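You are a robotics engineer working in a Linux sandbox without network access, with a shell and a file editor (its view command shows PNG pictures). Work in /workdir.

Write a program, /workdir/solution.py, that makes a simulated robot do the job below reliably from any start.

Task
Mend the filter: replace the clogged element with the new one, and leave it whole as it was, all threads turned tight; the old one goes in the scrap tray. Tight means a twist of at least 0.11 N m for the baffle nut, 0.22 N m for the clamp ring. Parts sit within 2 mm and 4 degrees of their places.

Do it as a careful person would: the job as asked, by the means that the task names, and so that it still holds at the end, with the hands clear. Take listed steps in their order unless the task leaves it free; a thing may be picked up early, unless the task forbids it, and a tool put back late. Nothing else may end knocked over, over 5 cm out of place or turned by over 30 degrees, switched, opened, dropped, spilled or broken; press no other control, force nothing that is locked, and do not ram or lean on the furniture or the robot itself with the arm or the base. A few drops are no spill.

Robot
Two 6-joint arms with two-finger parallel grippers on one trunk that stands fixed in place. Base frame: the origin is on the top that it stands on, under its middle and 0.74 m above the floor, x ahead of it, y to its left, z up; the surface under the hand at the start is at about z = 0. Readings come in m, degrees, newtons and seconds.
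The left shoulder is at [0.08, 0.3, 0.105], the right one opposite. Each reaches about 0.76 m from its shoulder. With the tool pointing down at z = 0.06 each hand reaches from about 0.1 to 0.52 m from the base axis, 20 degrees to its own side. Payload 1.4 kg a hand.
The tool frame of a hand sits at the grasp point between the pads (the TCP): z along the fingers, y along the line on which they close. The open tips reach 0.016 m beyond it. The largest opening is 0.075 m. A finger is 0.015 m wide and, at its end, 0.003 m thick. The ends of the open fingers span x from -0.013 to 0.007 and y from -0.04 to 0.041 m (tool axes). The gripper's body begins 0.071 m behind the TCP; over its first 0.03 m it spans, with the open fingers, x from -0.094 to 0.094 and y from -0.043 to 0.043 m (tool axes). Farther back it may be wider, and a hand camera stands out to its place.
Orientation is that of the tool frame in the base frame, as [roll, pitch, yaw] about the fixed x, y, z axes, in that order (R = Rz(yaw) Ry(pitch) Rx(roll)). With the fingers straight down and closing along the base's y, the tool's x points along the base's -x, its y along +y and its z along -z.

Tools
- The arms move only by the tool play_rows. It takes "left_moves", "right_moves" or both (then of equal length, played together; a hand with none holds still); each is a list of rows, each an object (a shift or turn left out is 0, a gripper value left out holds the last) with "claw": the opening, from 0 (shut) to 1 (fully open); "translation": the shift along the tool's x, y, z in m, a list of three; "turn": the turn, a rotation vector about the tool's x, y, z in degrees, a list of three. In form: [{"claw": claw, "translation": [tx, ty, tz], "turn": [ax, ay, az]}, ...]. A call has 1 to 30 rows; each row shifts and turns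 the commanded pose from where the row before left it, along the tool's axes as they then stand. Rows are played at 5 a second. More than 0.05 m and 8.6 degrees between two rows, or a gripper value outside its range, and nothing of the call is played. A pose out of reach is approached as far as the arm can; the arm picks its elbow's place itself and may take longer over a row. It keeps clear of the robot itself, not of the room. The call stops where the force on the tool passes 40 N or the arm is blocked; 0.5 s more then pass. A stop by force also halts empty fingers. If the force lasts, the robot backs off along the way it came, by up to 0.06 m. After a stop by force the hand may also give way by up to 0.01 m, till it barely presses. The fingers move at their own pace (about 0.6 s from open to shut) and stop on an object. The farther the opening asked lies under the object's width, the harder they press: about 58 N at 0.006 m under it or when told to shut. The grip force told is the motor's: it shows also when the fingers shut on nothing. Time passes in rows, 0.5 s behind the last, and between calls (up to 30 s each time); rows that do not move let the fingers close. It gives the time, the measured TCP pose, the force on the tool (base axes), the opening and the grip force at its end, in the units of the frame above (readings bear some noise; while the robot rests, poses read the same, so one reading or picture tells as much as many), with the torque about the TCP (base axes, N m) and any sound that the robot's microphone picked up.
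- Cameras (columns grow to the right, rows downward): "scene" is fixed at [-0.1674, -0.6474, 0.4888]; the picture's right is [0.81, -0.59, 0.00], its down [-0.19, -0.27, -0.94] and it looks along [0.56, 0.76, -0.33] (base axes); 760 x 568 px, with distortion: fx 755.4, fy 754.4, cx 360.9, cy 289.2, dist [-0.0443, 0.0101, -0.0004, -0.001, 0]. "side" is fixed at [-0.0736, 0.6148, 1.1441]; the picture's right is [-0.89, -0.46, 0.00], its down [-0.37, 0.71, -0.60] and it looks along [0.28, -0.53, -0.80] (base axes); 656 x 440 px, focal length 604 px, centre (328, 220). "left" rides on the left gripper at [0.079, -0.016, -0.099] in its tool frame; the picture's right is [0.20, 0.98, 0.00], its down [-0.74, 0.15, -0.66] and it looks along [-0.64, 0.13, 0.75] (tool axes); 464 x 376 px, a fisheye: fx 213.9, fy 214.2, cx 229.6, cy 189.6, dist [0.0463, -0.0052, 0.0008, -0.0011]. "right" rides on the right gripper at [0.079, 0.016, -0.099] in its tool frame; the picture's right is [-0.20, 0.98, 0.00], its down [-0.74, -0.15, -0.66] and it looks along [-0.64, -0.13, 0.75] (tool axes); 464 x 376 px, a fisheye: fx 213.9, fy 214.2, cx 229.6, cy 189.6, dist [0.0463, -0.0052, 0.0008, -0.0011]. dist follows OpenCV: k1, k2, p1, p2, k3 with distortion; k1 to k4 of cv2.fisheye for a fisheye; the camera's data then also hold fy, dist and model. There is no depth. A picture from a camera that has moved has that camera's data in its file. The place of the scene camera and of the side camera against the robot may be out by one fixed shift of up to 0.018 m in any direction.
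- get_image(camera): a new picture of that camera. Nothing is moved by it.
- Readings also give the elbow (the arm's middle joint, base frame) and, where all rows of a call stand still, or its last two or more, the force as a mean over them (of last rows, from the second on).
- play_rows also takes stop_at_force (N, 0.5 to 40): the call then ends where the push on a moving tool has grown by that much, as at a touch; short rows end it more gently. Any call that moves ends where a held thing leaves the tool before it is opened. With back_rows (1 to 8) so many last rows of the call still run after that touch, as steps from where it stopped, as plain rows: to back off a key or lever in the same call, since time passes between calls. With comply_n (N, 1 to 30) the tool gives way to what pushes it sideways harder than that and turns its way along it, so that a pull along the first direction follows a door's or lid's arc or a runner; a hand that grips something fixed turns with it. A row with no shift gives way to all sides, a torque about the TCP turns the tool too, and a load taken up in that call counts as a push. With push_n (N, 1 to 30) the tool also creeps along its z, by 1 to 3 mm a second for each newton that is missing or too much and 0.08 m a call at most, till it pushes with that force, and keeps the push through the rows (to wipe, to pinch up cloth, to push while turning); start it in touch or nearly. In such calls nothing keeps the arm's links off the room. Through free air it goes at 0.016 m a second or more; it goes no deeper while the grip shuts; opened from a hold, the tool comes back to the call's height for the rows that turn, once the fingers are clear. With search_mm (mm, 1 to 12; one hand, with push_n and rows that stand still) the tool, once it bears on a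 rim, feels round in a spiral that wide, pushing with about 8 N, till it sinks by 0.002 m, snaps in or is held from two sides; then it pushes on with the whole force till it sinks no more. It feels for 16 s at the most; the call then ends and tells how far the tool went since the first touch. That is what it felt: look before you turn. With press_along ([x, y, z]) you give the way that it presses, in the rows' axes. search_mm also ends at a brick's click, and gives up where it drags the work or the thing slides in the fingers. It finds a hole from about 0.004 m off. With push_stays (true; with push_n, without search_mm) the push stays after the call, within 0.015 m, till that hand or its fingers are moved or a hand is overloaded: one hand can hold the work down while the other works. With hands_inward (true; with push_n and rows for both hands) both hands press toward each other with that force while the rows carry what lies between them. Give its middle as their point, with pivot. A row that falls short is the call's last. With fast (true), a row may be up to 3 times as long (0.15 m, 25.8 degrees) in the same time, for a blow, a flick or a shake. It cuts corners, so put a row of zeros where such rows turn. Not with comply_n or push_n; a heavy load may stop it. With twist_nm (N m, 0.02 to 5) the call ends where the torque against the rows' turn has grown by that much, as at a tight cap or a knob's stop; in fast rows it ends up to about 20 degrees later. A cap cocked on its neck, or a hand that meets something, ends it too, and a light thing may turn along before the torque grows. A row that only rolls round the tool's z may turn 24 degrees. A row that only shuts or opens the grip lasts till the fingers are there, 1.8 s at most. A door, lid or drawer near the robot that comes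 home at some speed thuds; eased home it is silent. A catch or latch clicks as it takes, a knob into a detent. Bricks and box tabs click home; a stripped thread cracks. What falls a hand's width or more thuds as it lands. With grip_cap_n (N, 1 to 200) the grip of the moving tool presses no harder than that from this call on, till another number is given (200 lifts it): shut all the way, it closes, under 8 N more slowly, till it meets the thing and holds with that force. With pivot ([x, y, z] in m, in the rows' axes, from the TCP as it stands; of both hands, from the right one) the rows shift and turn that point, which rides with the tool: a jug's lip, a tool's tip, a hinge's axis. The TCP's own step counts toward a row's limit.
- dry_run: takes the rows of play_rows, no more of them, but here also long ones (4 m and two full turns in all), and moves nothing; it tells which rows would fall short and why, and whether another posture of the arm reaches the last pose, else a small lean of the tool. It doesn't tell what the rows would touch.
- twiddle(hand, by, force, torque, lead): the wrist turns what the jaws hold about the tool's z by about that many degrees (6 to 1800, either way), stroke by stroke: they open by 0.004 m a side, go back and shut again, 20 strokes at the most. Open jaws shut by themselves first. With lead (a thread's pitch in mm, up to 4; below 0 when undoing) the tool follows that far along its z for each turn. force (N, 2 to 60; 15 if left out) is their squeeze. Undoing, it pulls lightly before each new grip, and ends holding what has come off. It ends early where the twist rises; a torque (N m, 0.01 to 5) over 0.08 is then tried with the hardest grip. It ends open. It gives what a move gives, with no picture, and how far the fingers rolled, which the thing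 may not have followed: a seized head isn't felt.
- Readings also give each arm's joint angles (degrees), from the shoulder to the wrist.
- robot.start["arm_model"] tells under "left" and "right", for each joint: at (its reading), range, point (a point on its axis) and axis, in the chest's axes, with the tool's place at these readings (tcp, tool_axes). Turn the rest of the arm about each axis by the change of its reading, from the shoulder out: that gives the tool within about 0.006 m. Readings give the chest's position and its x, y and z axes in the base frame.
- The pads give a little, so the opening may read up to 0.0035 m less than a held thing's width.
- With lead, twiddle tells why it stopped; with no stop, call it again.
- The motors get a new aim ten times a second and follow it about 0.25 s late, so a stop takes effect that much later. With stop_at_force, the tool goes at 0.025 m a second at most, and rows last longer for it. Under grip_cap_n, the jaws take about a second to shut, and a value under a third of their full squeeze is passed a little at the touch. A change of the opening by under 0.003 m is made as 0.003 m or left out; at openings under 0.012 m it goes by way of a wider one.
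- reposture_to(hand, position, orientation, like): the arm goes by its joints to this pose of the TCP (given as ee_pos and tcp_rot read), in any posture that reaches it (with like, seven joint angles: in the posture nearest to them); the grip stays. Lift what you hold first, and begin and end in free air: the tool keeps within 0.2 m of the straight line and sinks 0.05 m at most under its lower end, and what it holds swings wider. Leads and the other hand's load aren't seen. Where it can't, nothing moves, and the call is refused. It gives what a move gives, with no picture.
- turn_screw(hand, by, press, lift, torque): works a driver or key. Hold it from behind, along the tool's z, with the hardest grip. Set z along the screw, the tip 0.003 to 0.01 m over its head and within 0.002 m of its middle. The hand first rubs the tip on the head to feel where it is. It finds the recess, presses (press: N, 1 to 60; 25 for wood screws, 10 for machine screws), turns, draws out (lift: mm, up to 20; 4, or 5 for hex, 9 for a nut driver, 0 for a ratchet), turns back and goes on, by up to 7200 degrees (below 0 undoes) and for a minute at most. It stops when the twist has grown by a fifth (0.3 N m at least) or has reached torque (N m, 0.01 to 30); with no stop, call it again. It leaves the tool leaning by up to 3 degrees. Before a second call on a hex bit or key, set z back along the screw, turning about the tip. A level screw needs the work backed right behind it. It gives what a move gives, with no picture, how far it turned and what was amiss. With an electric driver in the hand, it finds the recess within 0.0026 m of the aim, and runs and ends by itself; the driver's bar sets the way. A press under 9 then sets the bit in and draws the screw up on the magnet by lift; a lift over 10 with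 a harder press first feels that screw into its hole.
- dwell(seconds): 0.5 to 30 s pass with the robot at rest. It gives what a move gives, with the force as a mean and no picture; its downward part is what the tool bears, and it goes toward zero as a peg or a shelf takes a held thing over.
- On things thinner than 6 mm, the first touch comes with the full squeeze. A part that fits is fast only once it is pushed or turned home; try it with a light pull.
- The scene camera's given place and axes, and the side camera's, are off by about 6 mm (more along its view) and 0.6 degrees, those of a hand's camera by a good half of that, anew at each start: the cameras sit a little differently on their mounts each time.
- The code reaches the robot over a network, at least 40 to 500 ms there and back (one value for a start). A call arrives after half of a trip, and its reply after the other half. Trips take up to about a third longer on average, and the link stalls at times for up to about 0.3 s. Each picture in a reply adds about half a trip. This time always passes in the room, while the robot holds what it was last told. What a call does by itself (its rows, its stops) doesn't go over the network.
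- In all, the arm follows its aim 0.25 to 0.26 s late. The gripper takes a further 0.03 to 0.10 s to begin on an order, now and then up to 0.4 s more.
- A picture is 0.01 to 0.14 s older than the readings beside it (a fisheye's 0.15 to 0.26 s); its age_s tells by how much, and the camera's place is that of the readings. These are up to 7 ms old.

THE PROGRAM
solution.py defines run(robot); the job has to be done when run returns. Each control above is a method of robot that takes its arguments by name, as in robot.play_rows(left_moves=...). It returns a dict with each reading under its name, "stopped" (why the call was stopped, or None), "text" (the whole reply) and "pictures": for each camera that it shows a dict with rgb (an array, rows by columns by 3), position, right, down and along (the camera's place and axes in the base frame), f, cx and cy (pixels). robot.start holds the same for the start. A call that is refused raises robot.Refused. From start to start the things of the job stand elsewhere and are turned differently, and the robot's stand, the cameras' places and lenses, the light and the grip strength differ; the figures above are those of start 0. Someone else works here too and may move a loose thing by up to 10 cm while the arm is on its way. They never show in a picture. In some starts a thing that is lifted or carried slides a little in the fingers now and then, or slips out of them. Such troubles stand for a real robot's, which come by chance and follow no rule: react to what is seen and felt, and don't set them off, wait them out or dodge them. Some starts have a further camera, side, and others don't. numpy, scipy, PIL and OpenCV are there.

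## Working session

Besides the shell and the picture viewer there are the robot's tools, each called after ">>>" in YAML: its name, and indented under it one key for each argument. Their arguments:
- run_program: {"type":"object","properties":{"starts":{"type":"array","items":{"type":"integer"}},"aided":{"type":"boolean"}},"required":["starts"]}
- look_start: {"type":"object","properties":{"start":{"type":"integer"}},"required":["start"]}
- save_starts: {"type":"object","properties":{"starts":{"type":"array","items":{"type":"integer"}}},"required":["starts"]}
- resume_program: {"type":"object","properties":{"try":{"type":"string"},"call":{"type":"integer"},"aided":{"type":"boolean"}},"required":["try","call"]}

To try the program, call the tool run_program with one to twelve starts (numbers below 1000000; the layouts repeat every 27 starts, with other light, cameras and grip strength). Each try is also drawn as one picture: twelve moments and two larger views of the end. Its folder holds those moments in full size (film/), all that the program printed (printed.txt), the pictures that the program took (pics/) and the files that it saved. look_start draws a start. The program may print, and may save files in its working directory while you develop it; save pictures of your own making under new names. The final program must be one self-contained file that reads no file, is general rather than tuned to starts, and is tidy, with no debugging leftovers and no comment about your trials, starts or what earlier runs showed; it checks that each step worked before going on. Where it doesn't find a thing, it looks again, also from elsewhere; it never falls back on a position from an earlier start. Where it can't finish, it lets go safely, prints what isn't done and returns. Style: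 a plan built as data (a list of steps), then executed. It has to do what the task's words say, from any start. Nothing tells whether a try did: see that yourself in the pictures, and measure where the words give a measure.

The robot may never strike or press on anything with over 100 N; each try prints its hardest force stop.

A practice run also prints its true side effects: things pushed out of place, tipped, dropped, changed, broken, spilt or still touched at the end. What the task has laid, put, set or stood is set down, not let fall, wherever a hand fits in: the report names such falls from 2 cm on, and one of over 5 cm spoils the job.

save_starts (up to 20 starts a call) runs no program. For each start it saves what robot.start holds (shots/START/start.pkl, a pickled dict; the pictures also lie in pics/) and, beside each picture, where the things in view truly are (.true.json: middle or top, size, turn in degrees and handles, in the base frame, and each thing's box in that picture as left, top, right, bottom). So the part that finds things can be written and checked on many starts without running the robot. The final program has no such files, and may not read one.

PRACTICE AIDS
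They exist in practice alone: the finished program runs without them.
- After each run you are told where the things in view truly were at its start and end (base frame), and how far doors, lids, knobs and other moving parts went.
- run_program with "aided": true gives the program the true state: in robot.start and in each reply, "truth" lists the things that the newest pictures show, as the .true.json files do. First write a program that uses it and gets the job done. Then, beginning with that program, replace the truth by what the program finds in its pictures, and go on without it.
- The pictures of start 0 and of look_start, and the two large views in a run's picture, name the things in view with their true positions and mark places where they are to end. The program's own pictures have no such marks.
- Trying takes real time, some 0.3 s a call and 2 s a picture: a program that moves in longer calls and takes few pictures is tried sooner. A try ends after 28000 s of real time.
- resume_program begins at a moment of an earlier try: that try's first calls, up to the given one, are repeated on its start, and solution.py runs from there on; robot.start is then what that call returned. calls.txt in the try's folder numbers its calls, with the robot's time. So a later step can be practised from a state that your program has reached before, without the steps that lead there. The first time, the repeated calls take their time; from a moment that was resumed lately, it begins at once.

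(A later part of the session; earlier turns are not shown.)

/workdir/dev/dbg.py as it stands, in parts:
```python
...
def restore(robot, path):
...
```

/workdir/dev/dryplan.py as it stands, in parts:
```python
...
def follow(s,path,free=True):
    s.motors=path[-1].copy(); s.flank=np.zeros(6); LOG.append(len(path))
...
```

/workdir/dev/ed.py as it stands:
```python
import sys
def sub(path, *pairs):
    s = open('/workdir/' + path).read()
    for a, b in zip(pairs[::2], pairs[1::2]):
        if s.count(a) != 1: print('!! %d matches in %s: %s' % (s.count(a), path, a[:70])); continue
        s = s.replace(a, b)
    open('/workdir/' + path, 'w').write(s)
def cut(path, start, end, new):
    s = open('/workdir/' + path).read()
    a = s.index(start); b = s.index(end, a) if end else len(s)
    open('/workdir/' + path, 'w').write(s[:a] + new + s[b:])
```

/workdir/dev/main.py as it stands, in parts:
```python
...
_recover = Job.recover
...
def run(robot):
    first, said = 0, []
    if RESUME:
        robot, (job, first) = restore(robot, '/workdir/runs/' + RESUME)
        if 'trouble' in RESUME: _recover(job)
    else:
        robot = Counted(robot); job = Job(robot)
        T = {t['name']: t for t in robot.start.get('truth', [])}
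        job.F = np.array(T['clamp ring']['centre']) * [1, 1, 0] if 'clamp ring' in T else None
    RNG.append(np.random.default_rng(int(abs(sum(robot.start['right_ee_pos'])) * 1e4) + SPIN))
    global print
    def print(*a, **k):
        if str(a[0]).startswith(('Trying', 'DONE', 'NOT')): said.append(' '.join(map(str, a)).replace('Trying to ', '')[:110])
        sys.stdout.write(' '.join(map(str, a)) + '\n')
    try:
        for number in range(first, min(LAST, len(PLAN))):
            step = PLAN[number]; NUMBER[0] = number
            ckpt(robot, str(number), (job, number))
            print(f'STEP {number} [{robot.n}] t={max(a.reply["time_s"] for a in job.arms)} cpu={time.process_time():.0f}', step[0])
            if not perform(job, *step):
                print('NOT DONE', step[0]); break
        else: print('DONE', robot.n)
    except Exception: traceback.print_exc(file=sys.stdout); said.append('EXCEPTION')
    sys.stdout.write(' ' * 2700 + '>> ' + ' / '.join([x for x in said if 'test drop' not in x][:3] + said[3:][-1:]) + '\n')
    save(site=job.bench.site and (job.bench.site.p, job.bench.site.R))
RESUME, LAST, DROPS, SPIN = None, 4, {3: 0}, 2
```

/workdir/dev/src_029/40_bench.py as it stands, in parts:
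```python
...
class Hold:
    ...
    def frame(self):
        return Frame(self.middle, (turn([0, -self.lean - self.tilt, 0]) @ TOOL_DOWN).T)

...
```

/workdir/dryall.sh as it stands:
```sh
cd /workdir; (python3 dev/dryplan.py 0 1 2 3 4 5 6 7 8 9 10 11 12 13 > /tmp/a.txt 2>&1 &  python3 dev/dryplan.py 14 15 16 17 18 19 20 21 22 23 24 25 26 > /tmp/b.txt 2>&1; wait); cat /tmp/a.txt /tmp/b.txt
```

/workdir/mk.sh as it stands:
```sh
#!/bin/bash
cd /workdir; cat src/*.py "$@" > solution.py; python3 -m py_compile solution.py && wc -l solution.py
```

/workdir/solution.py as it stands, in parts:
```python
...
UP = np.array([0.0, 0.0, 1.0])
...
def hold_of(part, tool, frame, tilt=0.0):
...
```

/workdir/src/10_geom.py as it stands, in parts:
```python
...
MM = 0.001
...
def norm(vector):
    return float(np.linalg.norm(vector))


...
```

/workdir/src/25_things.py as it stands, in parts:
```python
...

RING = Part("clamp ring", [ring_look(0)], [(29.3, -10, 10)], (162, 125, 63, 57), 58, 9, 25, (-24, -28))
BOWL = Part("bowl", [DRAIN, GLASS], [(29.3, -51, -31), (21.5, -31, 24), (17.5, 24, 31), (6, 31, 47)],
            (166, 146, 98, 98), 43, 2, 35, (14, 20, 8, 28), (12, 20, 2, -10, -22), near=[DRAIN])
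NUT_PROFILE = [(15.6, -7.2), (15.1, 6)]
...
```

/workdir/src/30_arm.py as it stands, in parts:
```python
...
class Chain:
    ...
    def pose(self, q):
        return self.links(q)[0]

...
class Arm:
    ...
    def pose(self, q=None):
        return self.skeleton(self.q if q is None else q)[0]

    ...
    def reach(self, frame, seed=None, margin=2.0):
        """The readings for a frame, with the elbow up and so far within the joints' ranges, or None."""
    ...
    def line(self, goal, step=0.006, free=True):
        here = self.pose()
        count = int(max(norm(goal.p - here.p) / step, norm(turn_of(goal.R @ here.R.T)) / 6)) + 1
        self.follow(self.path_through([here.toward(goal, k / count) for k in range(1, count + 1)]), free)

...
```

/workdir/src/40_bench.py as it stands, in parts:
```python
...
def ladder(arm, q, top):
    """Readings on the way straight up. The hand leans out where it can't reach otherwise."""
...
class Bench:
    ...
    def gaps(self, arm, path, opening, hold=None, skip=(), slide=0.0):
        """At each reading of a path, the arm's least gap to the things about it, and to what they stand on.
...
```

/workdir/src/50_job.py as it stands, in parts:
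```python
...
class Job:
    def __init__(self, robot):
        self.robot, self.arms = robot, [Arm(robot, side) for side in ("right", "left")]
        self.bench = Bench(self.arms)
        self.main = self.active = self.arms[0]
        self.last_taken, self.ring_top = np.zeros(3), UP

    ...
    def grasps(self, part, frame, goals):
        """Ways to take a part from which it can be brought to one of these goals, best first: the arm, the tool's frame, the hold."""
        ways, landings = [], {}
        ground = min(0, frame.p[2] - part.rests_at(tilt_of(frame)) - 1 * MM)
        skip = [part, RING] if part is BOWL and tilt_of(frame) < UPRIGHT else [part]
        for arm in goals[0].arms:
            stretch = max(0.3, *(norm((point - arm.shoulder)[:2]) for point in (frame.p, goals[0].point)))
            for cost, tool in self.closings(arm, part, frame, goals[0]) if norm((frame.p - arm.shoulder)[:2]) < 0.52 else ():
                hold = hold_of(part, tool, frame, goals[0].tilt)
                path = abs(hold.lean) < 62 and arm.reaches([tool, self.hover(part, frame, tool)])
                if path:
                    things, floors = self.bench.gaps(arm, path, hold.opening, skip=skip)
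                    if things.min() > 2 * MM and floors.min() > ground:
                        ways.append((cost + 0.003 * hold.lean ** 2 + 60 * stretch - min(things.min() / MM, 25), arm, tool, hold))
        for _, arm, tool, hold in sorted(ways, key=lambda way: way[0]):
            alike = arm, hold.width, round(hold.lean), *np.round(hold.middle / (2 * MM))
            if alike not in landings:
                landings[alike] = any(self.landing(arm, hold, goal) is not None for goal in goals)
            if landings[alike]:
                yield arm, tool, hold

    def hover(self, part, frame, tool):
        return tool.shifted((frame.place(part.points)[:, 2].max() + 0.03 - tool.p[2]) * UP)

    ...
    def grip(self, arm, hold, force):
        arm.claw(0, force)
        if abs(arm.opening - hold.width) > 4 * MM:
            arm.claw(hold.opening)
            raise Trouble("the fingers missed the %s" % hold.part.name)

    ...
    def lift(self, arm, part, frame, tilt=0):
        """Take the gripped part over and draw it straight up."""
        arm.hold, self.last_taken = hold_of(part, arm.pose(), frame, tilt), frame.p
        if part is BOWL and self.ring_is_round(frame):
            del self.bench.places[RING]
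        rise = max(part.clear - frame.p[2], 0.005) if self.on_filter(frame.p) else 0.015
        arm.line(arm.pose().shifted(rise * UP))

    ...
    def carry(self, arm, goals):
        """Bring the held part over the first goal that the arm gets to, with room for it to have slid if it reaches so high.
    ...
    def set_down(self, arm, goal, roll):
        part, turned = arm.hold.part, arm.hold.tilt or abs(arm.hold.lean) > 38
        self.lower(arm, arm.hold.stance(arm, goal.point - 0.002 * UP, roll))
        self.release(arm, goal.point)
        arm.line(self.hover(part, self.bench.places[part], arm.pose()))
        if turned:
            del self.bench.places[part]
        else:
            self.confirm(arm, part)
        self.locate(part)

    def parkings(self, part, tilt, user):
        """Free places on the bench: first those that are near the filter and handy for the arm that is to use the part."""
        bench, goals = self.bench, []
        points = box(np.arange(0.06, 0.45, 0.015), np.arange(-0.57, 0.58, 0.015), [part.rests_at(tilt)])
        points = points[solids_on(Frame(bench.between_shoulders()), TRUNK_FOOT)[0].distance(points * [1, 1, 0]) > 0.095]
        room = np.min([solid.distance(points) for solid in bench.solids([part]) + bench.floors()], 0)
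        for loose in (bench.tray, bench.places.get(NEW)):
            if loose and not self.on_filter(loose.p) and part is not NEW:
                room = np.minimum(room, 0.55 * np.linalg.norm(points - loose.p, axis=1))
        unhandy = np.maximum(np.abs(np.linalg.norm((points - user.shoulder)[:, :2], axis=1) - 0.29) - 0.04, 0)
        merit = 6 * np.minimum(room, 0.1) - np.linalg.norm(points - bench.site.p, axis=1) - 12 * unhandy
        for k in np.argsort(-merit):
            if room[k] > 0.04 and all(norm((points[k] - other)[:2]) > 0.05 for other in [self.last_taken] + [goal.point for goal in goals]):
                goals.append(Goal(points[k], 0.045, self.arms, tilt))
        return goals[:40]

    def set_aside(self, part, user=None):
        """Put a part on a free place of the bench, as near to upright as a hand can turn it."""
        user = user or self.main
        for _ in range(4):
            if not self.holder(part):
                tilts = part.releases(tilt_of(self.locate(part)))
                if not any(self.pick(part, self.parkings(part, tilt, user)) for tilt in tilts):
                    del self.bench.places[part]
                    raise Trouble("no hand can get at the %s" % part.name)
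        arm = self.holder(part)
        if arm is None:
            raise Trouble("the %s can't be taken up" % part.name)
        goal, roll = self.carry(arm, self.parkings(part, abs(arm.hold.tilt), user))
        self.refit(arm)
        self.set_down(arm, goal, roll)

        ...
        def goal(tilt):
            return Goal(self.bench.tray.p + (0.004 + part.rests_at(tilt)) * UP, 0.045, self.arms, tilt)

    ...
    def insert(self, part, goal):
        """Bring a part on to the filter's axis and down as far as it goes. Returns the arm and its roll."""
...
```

```bash
cd /workdir && python3 - <<'E'
import sys; sys.path.insert(0,'dev')
from ed import sub
sub('src/50_job.py','''        if abs(arm.opening - hold.width) > 4 * MM:
''','''        if not -4 * MM < arm.opening - hold.width < (8 if hold.part is BOWL else 4) * MM:
''','''            alike = arm, hold.width, round(hold.lean), *np.round(hold.middle / (2 * MM))
''','''            if self.bench.gaps(arm, [arm.reach(tool)], hold.width, skip=skip)[0].min() < 0:
                continue
            alike = arm, hold.width, round(hold.lean), *np.round(hold.middle / (2 * MM))
''','''        arm.line(self.hover(part, self.bench.places[part], arm.pose()))
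''','''        arm.follow(ladder(arm, arm.q, self.hover(part, self.bench.places[part], arm.pose()).p[2] - 0.006))
''')
E
./mk.sh >/dev/null; bash dryall.sh | cut -c1-260; cat dev/ck.py | head -20
```

```text
0 bowl:r l14 r0 g16 @ [120 -45] @ [ 315 -360] clog:l l15 r-0 g5 new :r l25 r0 g25 baff:r l4 r0 g72 bowl:r l14 r0 g56 sweeps [-130, -50, -100, 100] rows 2512 cpu 10
1 bowl:l l14 r0 g16 @ [120  45] @ [360 435] clog:l l15 r0 g5 new :l l15 r0 g27 baff:l l4 r0 g75 bowl:l l14 r0 g56 sweeps [45, 130, -100, 100] rows 2455 cpu 11
2 bowl:r l14 r0 g16 @ [ 285 -165] @ [ 360 -270] clog:l l15 r-0 g5 new :l l15 r-0 g48 baff:r l4 r0 g29 bowl:r l14 r0 g64 sweeps [-125, -65, -100, 100] rows 2495 cpu 11
3 bowl:r l14 r0 g16 @ [ 300 -165] @ [ 375 -270] clog:l l15 r-0 g5 new :r l15 r0 g34 baff:r l4 r-65 g31 bowl:r l14 r0 g68 sweeps [-125, -65, -100, 100] rows 2542 cpu 11
4 bowl:l l14 r-0 g16 @ [120  45] @ [285 180] clog:l l15 r-0 g5 new :l l15 r-29 g29 baff:l l4 r-0 g32 bowl:l l14 r-0 g56 sweeps [50, 130, -100, 100] rows 2410 cpu 10
5 bowl:r l14 r0 g16 @ [120 -45] @ [ 360 -345] clog:l l15 r0 g5 new :r l15 r0 g37 baff:r l4 r-9 g32 bowl:r l14 r0 g56 sweeps [-130, -50, -100, 100] rows 2498 cpu 10
6 bowl:r l14 r0 g16 @ [ 315 -270] @ [ 300 -405] clog:l l15 r0 g5 new :r l15 r49 g30 baff:r l4 r0 g53 bowl:r l14 r0 g48 sweeps [-130, -45, -100, 100] rows 2553 cpu 10
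7 bowl:l l14 r-0 g16 @ [120  45] @ [375 210] clog:l l15 r-0 g5 new :l l25 r-40 g31 baff:l l4 r65 g29 bowl:l l14 r-0 g56 sweeps [45, 130, -100, 100] rows 2465 cpu 11
8 bowl:r l14 r-0 g16 @ [ 315 -240] @ [ 300 -375] clog:l l15 r-0 g5 new :r l15 r-29 g16 baff:r l4 r0 g51 bowl:r l14 r0 g41 sweeps [-130, -45, -100, 100] rows 2546 cpu 10
9 bowl:l l14 r0 g16 @ [285 195] @ [180 525] clog:l l15 r0 g5 new :l l15 r29 g31 baff:l l4 r0 g71 bowl:l l14 r-19 g27 sweeps [45, 130, -100, 100] rows 2542 cpu 11
10 bowl:r l14 r-0 g16 @ [ 300 -210] @ [ 315 -345] clog:l l15 r0 g5 new :r l15 r-0 g26 baff:r l4 r-0 g52 bowl:r l14 r-0 g49 sweeps [-125, -55, -100, 100] rows 2561 cpu 10
11 bowl:r l14 r-0 g16 @ [120 -30] @ [ 375 -270] clog:l l15 r-0 g5 new :r l15 r29 g29 baff:r l4 r-74 g28 bowl:r l14 r-0 g51 sweeps [-130, -50, -100, 100] rows 2507 cpu 10
12 bowl:r l14 r0 g16 @ [120 -45] @ [ 375 -330] clog:l l15 r-0 g5 new :r l15 r-29 g28 baff:r l4 r-65 g30 bowl:r l14 r0 g56 sweeps [-130, -45, -100, 100] rows 2529 cpu 10
13 bowl:r l14 r-0 g16 @ [ 270 -150] @ [ 315 -315] clog:l l15 r-0 g5 new :r l35 r46 g28 baff:r l4 r-9 g29 bowl:r l14 r-0 g29 sweeps [-130, -45, -100, 100] rows 2588 cpu 11
14 bowl:r l14 r-0 g16 @ [ 315 -315] @ [270 -45] clog:l l15 r-0 g5 new :r l15 r-0 g25 baff:r l4 r27 g27 bowl:r l14 r-0 g36 sweeps [-130, -45, -100, 100] rows 2564 cpu 10
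15 bowl:r l14 r0 g16 @ [ 345 -165] @ [120  30] clog:l l15 r0 g5 new :r l15 r-19 g36 baff:r l4 r0 g44 bowl:r l14 r-0 g51 sweeps [-125, -65, -100, 100] rows 2537 cpu 10
16 bowl:l l14 r-0 g16 @ [375 195] @ [120 -30] clog:l l15 r-0 g5 new :l l15 r-19 g32 baff:l l4 r-0 g43 bowl:l l14 r-0 g29 sweeps [50, 130, -100, 100] rows 2431 cpu 10
17 bowl:r l14 r-0 g16 @ [ 285 -165] @ [135  15] clog:l l15 r0 g5 new :r l15 r-29 g36 baff:r l4 r-0 g45 bowl:r l14 r-0 g64 sweeps [-125, -65, -100, 100] rows 2534 cpu 11
18 bowl:r l14 r-0 g16 @ [120 -45] @ [ 375 -210] clog:l l15 r-0 g5 new :r l15 r-19 g26 baff:r l4 r65 g29 bowl:r l14 r-0 g56 sweeps [-130, -45, -100, 100] rows 2485 cpu 10
19 bowl:r l14 r-0 g16 @ [ 345 -165] @ [ 315 -300] clog:l l15 r-0 g5 new :r l15 r-0 g27 baff:r l4 r-0 g52 bowl:r l14 r-0 g51 sweeps [-125, -65, -100, 100] rows 2516 cpu 11
20 bowl:r l14 r0 g16 @ [ 300 -375] @ [315 -90] clog:l l15 r0 g5 new :r l15 r0 g36 baff:r l4 r37 g31 bowl:r l14 r0 g57 sweeps [-130, -45, -100, 100] rows 2546 cpu 10
21 bowl:l l14 r-0 g16 @ [120 -30] @ [ 375 -240] clog:l l15 r-0 g5 new :r l15 r-19 g26 baff:r l4 r-74 g30 bowl:r l14 r0 g51 sweeps [-125, -65, -100, 100] rows 2621 cpu 11
22 bowl:l l14 r0 g16 @ [120  45] @ [375 195] clog:l l15 r0 g5 new :r l15 r-0 g52 baff:l l4 r65 g32 bowl:l l14 r0 g56 sweeps [50, 130, -100, 100] rows 2495 cpu 11
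23 bowl:r l14 r0 g16 @ [ 330 -285] @ [ 285 -420] clog:l l15 r-0 g5 new :r l15 r0 g33 baff:r l4 r0 g57 bowl:r l14 r0 g37 sweeps [-125, -55, -100, 100] rows 2596 cpu 11
24 bowl:l l14 r0 g16 @ [120 -45] @ [ 375 -360] clog:l l15 r0 g5 new :r l15 r-0 g31 baff:r l4 r-0 g79 bowl:l l14 r0 g51 sweeps [-125, -65, -100, 100] rows 2693 cpu 10
25 bowl:r l14 r-0 g16 @ [ 285 -165] @ [120 -45] clog:l l15 r-0 g5 new :l l15 r39 g24 baff:r l4 r-0 g45 bowl:r l14 r-0 g64 sweeps [-125, -65, -100, 100] rows 2546 cpu 11
26 bowl:l l14 r0 g16 @ [120  45] @ [375 375] clog:l l15 r0 g5 new :r l15 r-39 g31 baff:l l4 r0 g48 bowl:l l14 r0 g56 sweeps [50, 130, -100, 100] rows 2481 cpu 10
exec(open('/workdir/dev/off.py').read())
def unpack(path):
    class U(pickle.Unpickler):
        def persistent_load(self, i):
            if isinstance(i, tuple): return i[1]
            return None if i == 'robot' else globals()[i[4:]]
    return U(open('/workdir/runs/'+path, 'rb')).load()
```

```bash
cd /workdir && python3 - <<'E'
import sys; sys.path.insert(0,'dev')
from ed import sub
sub('dev/main.py','''        robot, (job, first) = restore(robot, '/workdir/runs/' + RESUME)
        if 'trouble' in RESUME: _recover(job)
''','''        def miss(c):
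            job = c[1][1][0]; r = max((a.reply for a in job.arms), key=lambda r: r['time_s'])
            return sum(norm(np.array(r[s + '_ee_pos']) - robot.start[s + '_ee_pos']) for s in ('left', 'right'))
        name, (robot, (job, first)) = min(((p, restore(robot, '/workdir/runs/' + p)) for p in RESUME.split()), key=miss)
        if 'trouble' in name: _recover(job)
''','''RESUME, LAST, DROPS, SPIN = None, 4, {3: 0}, 2''','''RESUME, LAST, DROPS, SPIN = '034_start4/ck_trouble154.pkl 034_start6/ck_trouble149.pkl 034_start8/ck_trouble156.pkl', 99, {}, 2''')
E
ls runs/034_start{4,6,8}/ck_tr*; ./mk.sh dev/dbg.py dev/main.py
```

```text
runs/034_start4/ck_trouble154.pkl
runs/034_start4/ck_trouble207.pkl
runs/034_start6/ck_trouble149.pkl
runs/034_start6/ck_trouble202.pkl
runs/034_start8/ck_trouble156.pkl
runs/034_start8/ck_trouble196.pkl
2114 solution.py
```

>>> resume_program:
  try: "034_start4"
  call: 154
  aided: true

```text
start 4: the program ran to its end; ended at 1269 s after 521 calls; force stops 0; side effects: af ring is still touched; picture: runs/035_start4/film.png
truly, at the start (base frame, m): new element middle [0.375, 0.122, 0.018], turned 174.0 degrees; filter bowl middle [0.26, 0.05, 0.098], turned -90.0 degrees; baffle nut middle [0.26, 0.05, 0.098], turned -90.0 degrees; clamp ring middle [0.26, 0.05, 0.057], turned -90.0 degrees; clogged element middle [0.26, 0.05, 0.072], turned -90.0 degrees; scrap top [0.311, 0.309, 0.004], turned -101.0 degrees; scrap tray middle [0.311, 0.309, 0.015], turned -101.0 degrees; filter leaflet middle [0.589, 0.05, 0.234], turned -90.0 degrees
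truly, at the end (base frame, m): new element middle [0.26, 0.051, 0.072], turned 31.0 degrees; filter bowl middle [0.26, 0.05, 0.098], turned 5.0 degrees; baffle nut middle [0.26, 0.05, 0.098], turned -36.0 degrees; clamp ring middle [0.127, 0.046, 0.063], turned 8.0 degrees; clogged element middle [0.31, 0.305, 0.022], turned -37.0 degrees; scrap top [0.311, 0.309, 0.004], turned -101.0 degrees; scrap tray middle [0.311, 0.309, 0.015], turned -101.0 degrees
                                                                                                                                                                                                                                                                                                                                                                                                                                                                                                                                                                                                                                                                                                                                                                                                                                                                                                                                                                                                                                                                                                                                                                                                                                                                                                                                                                                                                                                                                                                                                                                                                                                                                                                                                                                                                                                                                                                                                                                                               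                                                                                                                                                                                                                                                                                         >> have the clamp ring round the bowl: the left arm was held up (out of reach). / have the clamp ring round the bowl: the left arm was held up (out of reach). / have the clamp ring round the bowl: the left arm was held up (out of reach). / NOT DONE have the clamp ring round the bowl
```

>>> resume_program:
  try: "034_start6"
  call: 149
  aided: true

```text
start 6: the program ran to its end; ended at 1677 s after 703 calls; force stops 0; side effects: none; picture: runs/036_start6/film.png
truly, at the start (base frame, m): new element middle [0.329, -0.084, 0.018], turned 112.0 degrees; filter bowl middle [0.21, -0.05, 0.098], turned -90.0 degrees; baffle nut middle [0.21, -0.05, 0.098], turned -90.0 degrees; clamp ring middle [0.21, -0.05, 0.057], turned -90.0 degrees; clogged element middle [0.21, -0.05, 0.072], turned -90.0 degrees; scrap top [0.198, 0.204, 0.004], turned -108.0 degrees; filter leaflet middle [0.547, -0.048, 0.234], turned -89.0 degrees; scrap tray middle [0.198, 0.204, 0.015], turned -108.0 degrees
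truly, at the end (base frame, m): new element middle [0.21, -0.051, 0.072], turned 81.0 degrees; filter bowl middle [0.21, -0.05, 0.098], turned 8.0 degrees; baffle nut middle [0.21, -0.05, 0.098], turned -62.0 degrees; clamp ring middle [0.21, -0.05, 0.057], turned 136.0 degrees; clogged element middle [0.194, 0.204, 0.022], turned -27.0 degrees; scrap top [0.198, 0.204, 0.004], turned -108.0 degrees; scrap tray middle [0.198, 0.204, 0.015], turned -108.0 degrees
                                                                                                                                                                                                                                                                                                                                                                                                                                                                                                                                                                                                                                                                                                                                                                                                                                                                                                                                                                                                                                                                                                                                                                                                                                                                                                                                                                                                                                                                                                                                                                                                                                                                                                                                                                                                                                                                                                                                                                                                          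                                                                                                                                                                                                                                                                                                                                  >> have the clamp ring round the bowl: the clamp ring can't be brought to its place. / have the clamp ring round the bowl: the clamp ring doesn't sit in its place. / have the clamp ring round the bowl: no hand can get at the clamp ring. / DONE 852
```

>>> resume_program:
  try: "034_start8"
  call: 156
  aided: true

```text
start 8: the program ran to its end; ended at 484 s after 114 calls; force stops 0; side effects: none; picture: runs/037_start8/film.png
truly, at the start (base frame, m): new element middle [0.283, -0.056, 0.018], turned -105.0 degrees; filter bowl middle [0.21, -0.05, 0.098], turned -90.0 degrees; baffle nut middle [0.21, -0.05, 0.098], turned -90.0 degrees; clamp ring middle [0.21, -0.05, 0.057], turned -90.0 degrees; clogged element middle [0.21, -0.05, 0.072], turned -90.0 degrees; scrap top [0.17, 0.135, 0.004], turned -81.0 degrees; filter leaflet middle [0.544, -0.043, 0.234], turned -90.0 degrees; scrap tray middle [0.17, 0.135, 0.015], turned -81.0 degrees
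truly, at the end (base frame, m): new element middle [0.283, -0.056, 0.018], turned -105.0 degrees; filter bowl middle [0.231, -0.253, 0.026], turned -62.0 degrees; baffle nut middle [0.21, -0.05, 0.098], turned -90.0 degrees; clamp ring middle [0.239, -0.252, 0.03], turned -68.0 degrees; clogged element middle [0.21, -0.05, 0.072], turned -90.0 degrees; scrap top [0.17, 0.135, 0.004], turned -81.0 degrees; scrap tray middle [0.17, 0.135, 0.015], turned -81.0 degrees; filter leaflet middle [0.544, -0.043, 0.234], turned -90.0 degrees
                                                                                                                                                                                                                                                                                                                                                                                                                                                                                                                                                                                                                                                                                                                                                                                                                                                                                                                                                                                                                                                                                                                                                                                                                                                                                                                                                                                                                                                                                                                                                                                                                                                                                                                                                                                                                                                                                                                                   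                                                                                                                                                                                                                                                                                                                                                                                                                     >> set the bowl and the ring aside: no hand can get at the bowl. / set the bowl and the ring aside: no hand can get at the bowl. / set the bowl and the ring aside: no hand can get at the bowl. / NOT DONE set the bowl and the ring aside
```

```bash
cd /workdir; for r in 035_start4 036_start6; do echo "== $r"; grep -v '^ *$' runs/$r/printed.txt | grep -E 'STEP (3|11|12|13)|examine|approach|Trying|!!|carry|refit|feel|measure|put_down' | awk '/STEP 3/{f=1} /STEP 11/{f=1} f' | grep -vE 'clogged|new elem|baffle' | cut -c1-190 | tail -42; done
```

```text
== 035_start4
  [383] refit left -> . hold [2.1 0.  8.1] lean 13.7 share 1.00 true [ 2.1 -4.4  7. ] tilt 0
  [404] carry left . -> (goal[270.  70.  72.] -90) 
  [406] refit left -> . hold [2.1 0.  8.4] lean 14.1 share 0.99 true [ 1.9 -0.6  8.7] tilt 1
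  [412] feel left 0.113 -90 -> True at [  0.3   0.  110.4]
  [414] feel left 0.072 -90 -> True at [-0.2  0.5 72.4]
  [432] carry left . -> (goal[270.  70. 104.] 90) 
  [434] refit left -> . hold [ 1.9 -0.   9.2] lean 4.7 share 0.99 true [ 1.2 -0.3 10.9] tilt 0
  [440] feel left 0.1035 90 -> True at [ -0.1   0.7 103.4]
STEP 11 [529] t=1050.4 cpu=33 put the bowl back
  [533] approach bowl [140.4  59.3  26.5] tilt 90@101 . -> (left [138.2  71.1  26.5] tilt 155@-79 .) for tilt 10 lean -55 w 43 q [ 74. -15. 127.  41.  89.   1.]
  [546] carry left . -> (goal[180. 105.  55.] tilt 10 120) 
  [548] refit left -> . hold [-17.    0.   10.3] lean -57.3 share 0.93 true [-19.5  -0.7  12.9] tilt 13
  [579] examine -> True [128. 192.] bowl [182.7 112.7  46.2] err [-0.81 -0.03 -0.81] share 1.89
  [584] approach bowl [182.7 112.7  46.2] . -> (left [182.7 112.7  48.2] tilt 166@-35 .) for tilt 0 lean 14 w 43 q [ 62. -10. 113.  63.  96.  32.]
  [593] carry left . -> (goal[270.  70.  98.] 0) 
  [595] refit left -> . hold [1.4 0.  0.3] lean 13.2 share 1.00 true [ 1.9  0.3 -0.3] tilt 0
  [599] feel left 0.146 0 -> True at [  0.8  -1.4 144.2]
  [601] feel left 0.098 0 -> True at [-0.1 -1.5 98.3]
  [606] measure left bowl 0.098 -> 0.09732 err [ 0.    0.   -0.68] share 1.00
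STEP 12 [606] t=1186.7 cpu=48 have the clamp ring round the bowl
  [606] approach clamp ring [127.7 192.1  20.6] tilt 180@22 . -> None for tilt 10
  [606] approach clamp ring [127.7 192.1  20.6] tilt 180@22 . -> None for tilt 20
  [606] approach clamp ring [127.7 192.1  20.6] tilt 180@22 . -> None for tilt 35
  [616] approach clamp ring [127.7 192.1  20.6] tilt 180@22 . -> (left [128.8 185.8  28.3] tilt 140@100 .) for tilt 90 lean 50 w 58 q [ 73.  23. 113.  85.  92.  -0.]
  [627] carry left . -> (goal[135.  75.  29.] tilt 90 0) 
  [629] refit left -> . hold [-5.2 -0.  16.4] lean 50.0 share 1.00 true [-5.5  3.1 20.1] tilt 88
Trying to have the clamp ring round the bowl: the left arm was held up (out of reach).
  [634] carry left . -> (goal[135.  75.  29.] tilt 90 0) 
  [636] refit left -> . hold [-5.3 -0.  16.6] lean 51.5 share 1.00 true [-5.5  2.5 19.6] tilt 87
Trying to have the clamp ring round the bowl: the left arm was held up (out of reach).
  [643] carry left . -> (goal[135.  75.  29.] tilt 90 0) 
  [645] refit left -> . hold [-5.4 -0.  16.5] lean 51.2 share 1.00 true [-6.3  3.2 19. ] tilt 87
Trying to have the clamp ring round the bowl: the left arm was held up (out of reach).
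  [652] carry left . -> (goal[135.  75.  29.] tilt 90 0) 
  [654] refit left -> . hold [-5.4 -0.  16.6] lean 51.7 share 1.00 true [-6.1  2.9 19. ] tilt 87
Trying to have the clamp ring round the bowl: the left arm was held up (out of reach).
  [661] carry left . -> (goal[135.  75.  29.] tilt 90 0) 
  [663] refit left -> . hold [-5.3 -0.  16.5] lean 51.3 share 1.00 true [-6.   3.  18.9] tilt 86
Trying to have the clamp ring round the bowl: the left arm was held up (out of reach).
  [670] carry left . -> (goal[135.  75.  29.] tilt 90 0) 
  [672] refit left -> . hold [-5.3 -0.  16.3] lean 50.6 share 1.00 true [-5.9  3.2 19.2] tilt 87
Trying to have the clamp ring round the bowl: the left arm was held up (out of reach).
== 036_start6
  [574] carry right . -> (goal[200. -74.  98.] 0) 
  [576] refit right -> . hold [ 4.9 -0.   3.5] lean 13.3 share 1.00 true [7.1 1.5 3.3] tilt 2
  [583] feel right 0.146 0 -> True at [ -0.1   1.1 144.1]
  [588] feel right 0.098 0 -> True at [ 2.2  3.5 99.3]
  [593] measure right bowl 0.098 -> 0.09793 err [ 0.    0.   -0.07] share 1.00
STEP 12 [593] t=1188.2 cpu=35 have the clamp ring round the bowl
  [593] approach clamp ring [ 191.1 -278.4   19.9] tilt 180@165 . -> None for tilt 10
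  [593] approach clamp ring [ 191.1 -278.4   19.9] tilt 180@165 . -> None for tilt 20
  [593] approach clamp ring [ 191.1 -278.4   19.9] tilt 180@165 . -> None for tilt 35
  [598] approach clamp ring [ 191.1 -278.4   19.9] tilt 180@165 . -> (right [ 191.1 -278.4   19.9] tilt 140@120 .) for tilt 90 lean 50 w 58 q [-19.   6. 133.  75.  64.  33.]
  [614] carry right . -> (goal[ 285. -240.   29.] tilt 90 0) 
  [616] refit right -> . hold [-10.3   0.    7.9] lean 49.4 share 0.84 true [-8.2  0.6 10.2] tilt 91
  [633] examine -> True [ 277. -243.] clamp ring [ 289.1 -239.3   30.6] tilt 90@-156 err [-0.08 -2.29  0.57] true tilt 90 share 2.13 nofix
  [633] approach clamp ring [ 289.1 -239.3   30.6] tilt 90@24 . -> None for tilt 10
  [633] approach clamp ring [ 289.1 -239.3   30.6] tilt 90@24 . -> None for tilt 20
  [636] approach clamp ring [ 289.1 -239.3   30.6] tilt 90@24 . -> (right [ 289.1 -239.3   30.6] tilt 175@-156 .) for tilt 35 lean 50 w 58 q [ 20.  11. 102.  74.  90.  -4.]
  [646] carry right . -> (goal[ 330. -195.   25.] tilt 35 0) 
  [648] refit right -> . hold [-1.  -0.   3.1] lean 50.0 share 0.94 true [0.9 1.1 2.1] tilt 35
  [665] examine -> True [ 330. -196.] clamp ring [ 329.3 -200.6   11.3] err [ 0.06 -1.71  1.26] share 2.30 nofix
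  [668] approach clamp ring [ 329.3 -200.6   11.3] . -> (right [ 329.3 -200.6   20.3] tilt 156@86 .) for tilt 0 lean -24 w 58 q [  3.   4. 126.  48.  67.  98.]
Trying to have the clamp ring round the bowl: the clamp ring can't be brought to its place.
  [679] carry right . -> (goal[ 300. -240.   10.] 60) 
  [681] refit right -> . hold [-4.1 -0.   8.5] lean -24.2 share 0.96 true [-3.8  0.6  5.8] tilt 0
  [692] approach clamp ring [ 299.8 -239.3    9.4] . -> (right [ 299.8 -239.3   18.4] tilt 156@-99 .) for tilt 0 lean -24 w 58 q [ 35.  22. 105.  74. 107. -44.]
  [704] carry right . -> (goal[200. -74.  63.] 120) 
  [706] refit right -> . hold [-4.1  0.   4.4] lean -26.9 share 0.87 true [-7.5 -0.3  7.7] tilt 1
  [712] feel right 0.125 120 -> True at [  0.5  -0.7 121.5]
  [718] feel right 0.063 120 -> False at [-0.2  0.5 66.2]
  [722] refit right -> . hold [-3.5  0.   4. ] lean -26.9 share 0.87 true [-7.4 -0.8  6.8] tilt 0
  [728] feel right 0.125 120 -> True at [  0.3  -0.2 122.4]
  [734] feel right 0.063 120 -> False at [-0.9  1.2 65.8]
  [738] refit right -> . hold [-4.1  0.   4.8] lean -27.3 share 0.88 true [-6.9  0.   7.3] tilt 1
  [743] feel right 0.125 120 -> True at [ -0.2   0.8 122.4]
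  [746] feel right 0.063 120 -> True at [-0.2 -0.2 65. ]
  [750] measure right clamp ring 0.063 -> 0.06574 err [0.   0.   2.74] share 1.00
Trying to have the clamp ring round the bowl: the clamp ring doesn't sit in its place.
  [753] approach clamp ring [199.6 -74.5  65.7] . -> None for tilt 0
  [753] approach clamp ring [199.6 -74.5  65.7] . -> None for tilt 0
Trying to have the clamp ring round the bowl: no hand can get at the clamp ring.
  [757] measure right clamp ring 0.063 -> 0.06282 err [ 0.    0.   -0.18] share 0.98
STEP 13 [757] t=1481.7 cpu=56 start the clamp ring on its thread
  [849] measure right clamp ring 0.057 -> 0.05782 err [0.   0.   0.82] share 0.97
```

```bash
cd /workdir && python3 - <<'E'
import sys; sys.path.insert(0,'dev')
from ed import sub
sub('src/50_job.py','''self.last_taken, self.ring_top = np.zeros(3), UP''','''self.shunned, self.ring_top = [], UP''',
'''arm.hold, self.last_taken = hold_of(part, arm.pose(), frame, tilt), frame.p''','''arm.hold, self.shunned = hold_of(part, arm.pose(), frame, tilt), [frame.p]''',
'''for other in [self.last_taken] + [goal.point for goal in goals]):''','''for other in self.shunned + [goal.point for goal in goals]):''',
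'''        goal, roll = self.carry(arm, self.parkings(part, abs(arm.hold.tilt), user))
''','''        goal, roll = self.carry(arm, self.parkings(part, abs(arm.hold.tilt), user))
        self.shunned.append(goal.point)
''')
sub('src/25_things.py','(162, 125, 63, 57)','(162, 125, 66, 57)','(12, 20, 2, -10, -22)','(12, 20, 2, -10, -22, -38)')
E
./mk.sh; (python3 dev/dryplan.py 0 9 13 | cut -c1-200); awk 'length>120' solution.py | wc -l; awk 'length>130' solution.py | wc -l; python3 -m pyflakes solution.py 2>&1 | head
```

```text
1950 solution.py
0 bowl:r l14 r0 g16 @ [120 -45] @ [ 315 -360] clog:l l15 r-0 g5 new :r l25 r0 g25 baff:r l4 r0 g72 bowl:r l14 r0 g56 sweeps [-130, -50, -100, 100] rows 2512 cpu 10
9 bowl:l l14 r0 g16 @ [285 195] @ [180 525] clog:l l15 r0 g5 new :l l15 r29 g31 baff:l l4 r0 g71 bowl:l l14 r-19 g27 sweeps [45, 130, -100, 100] rows 2542 cpu 10
13 bowl:r l14 r-0 g16 @ [ 270 -150] @ [ 315 -315] clog:l l15 r-0 g5 new :r l35 r46 g28 baff:r l4 r-9 g29 bowl:r l14 r-0 g29 sweeps [-130, -45, -100, 100] rows 2588 cpu 11
43
9
python3.13: No module named pyflakes
```

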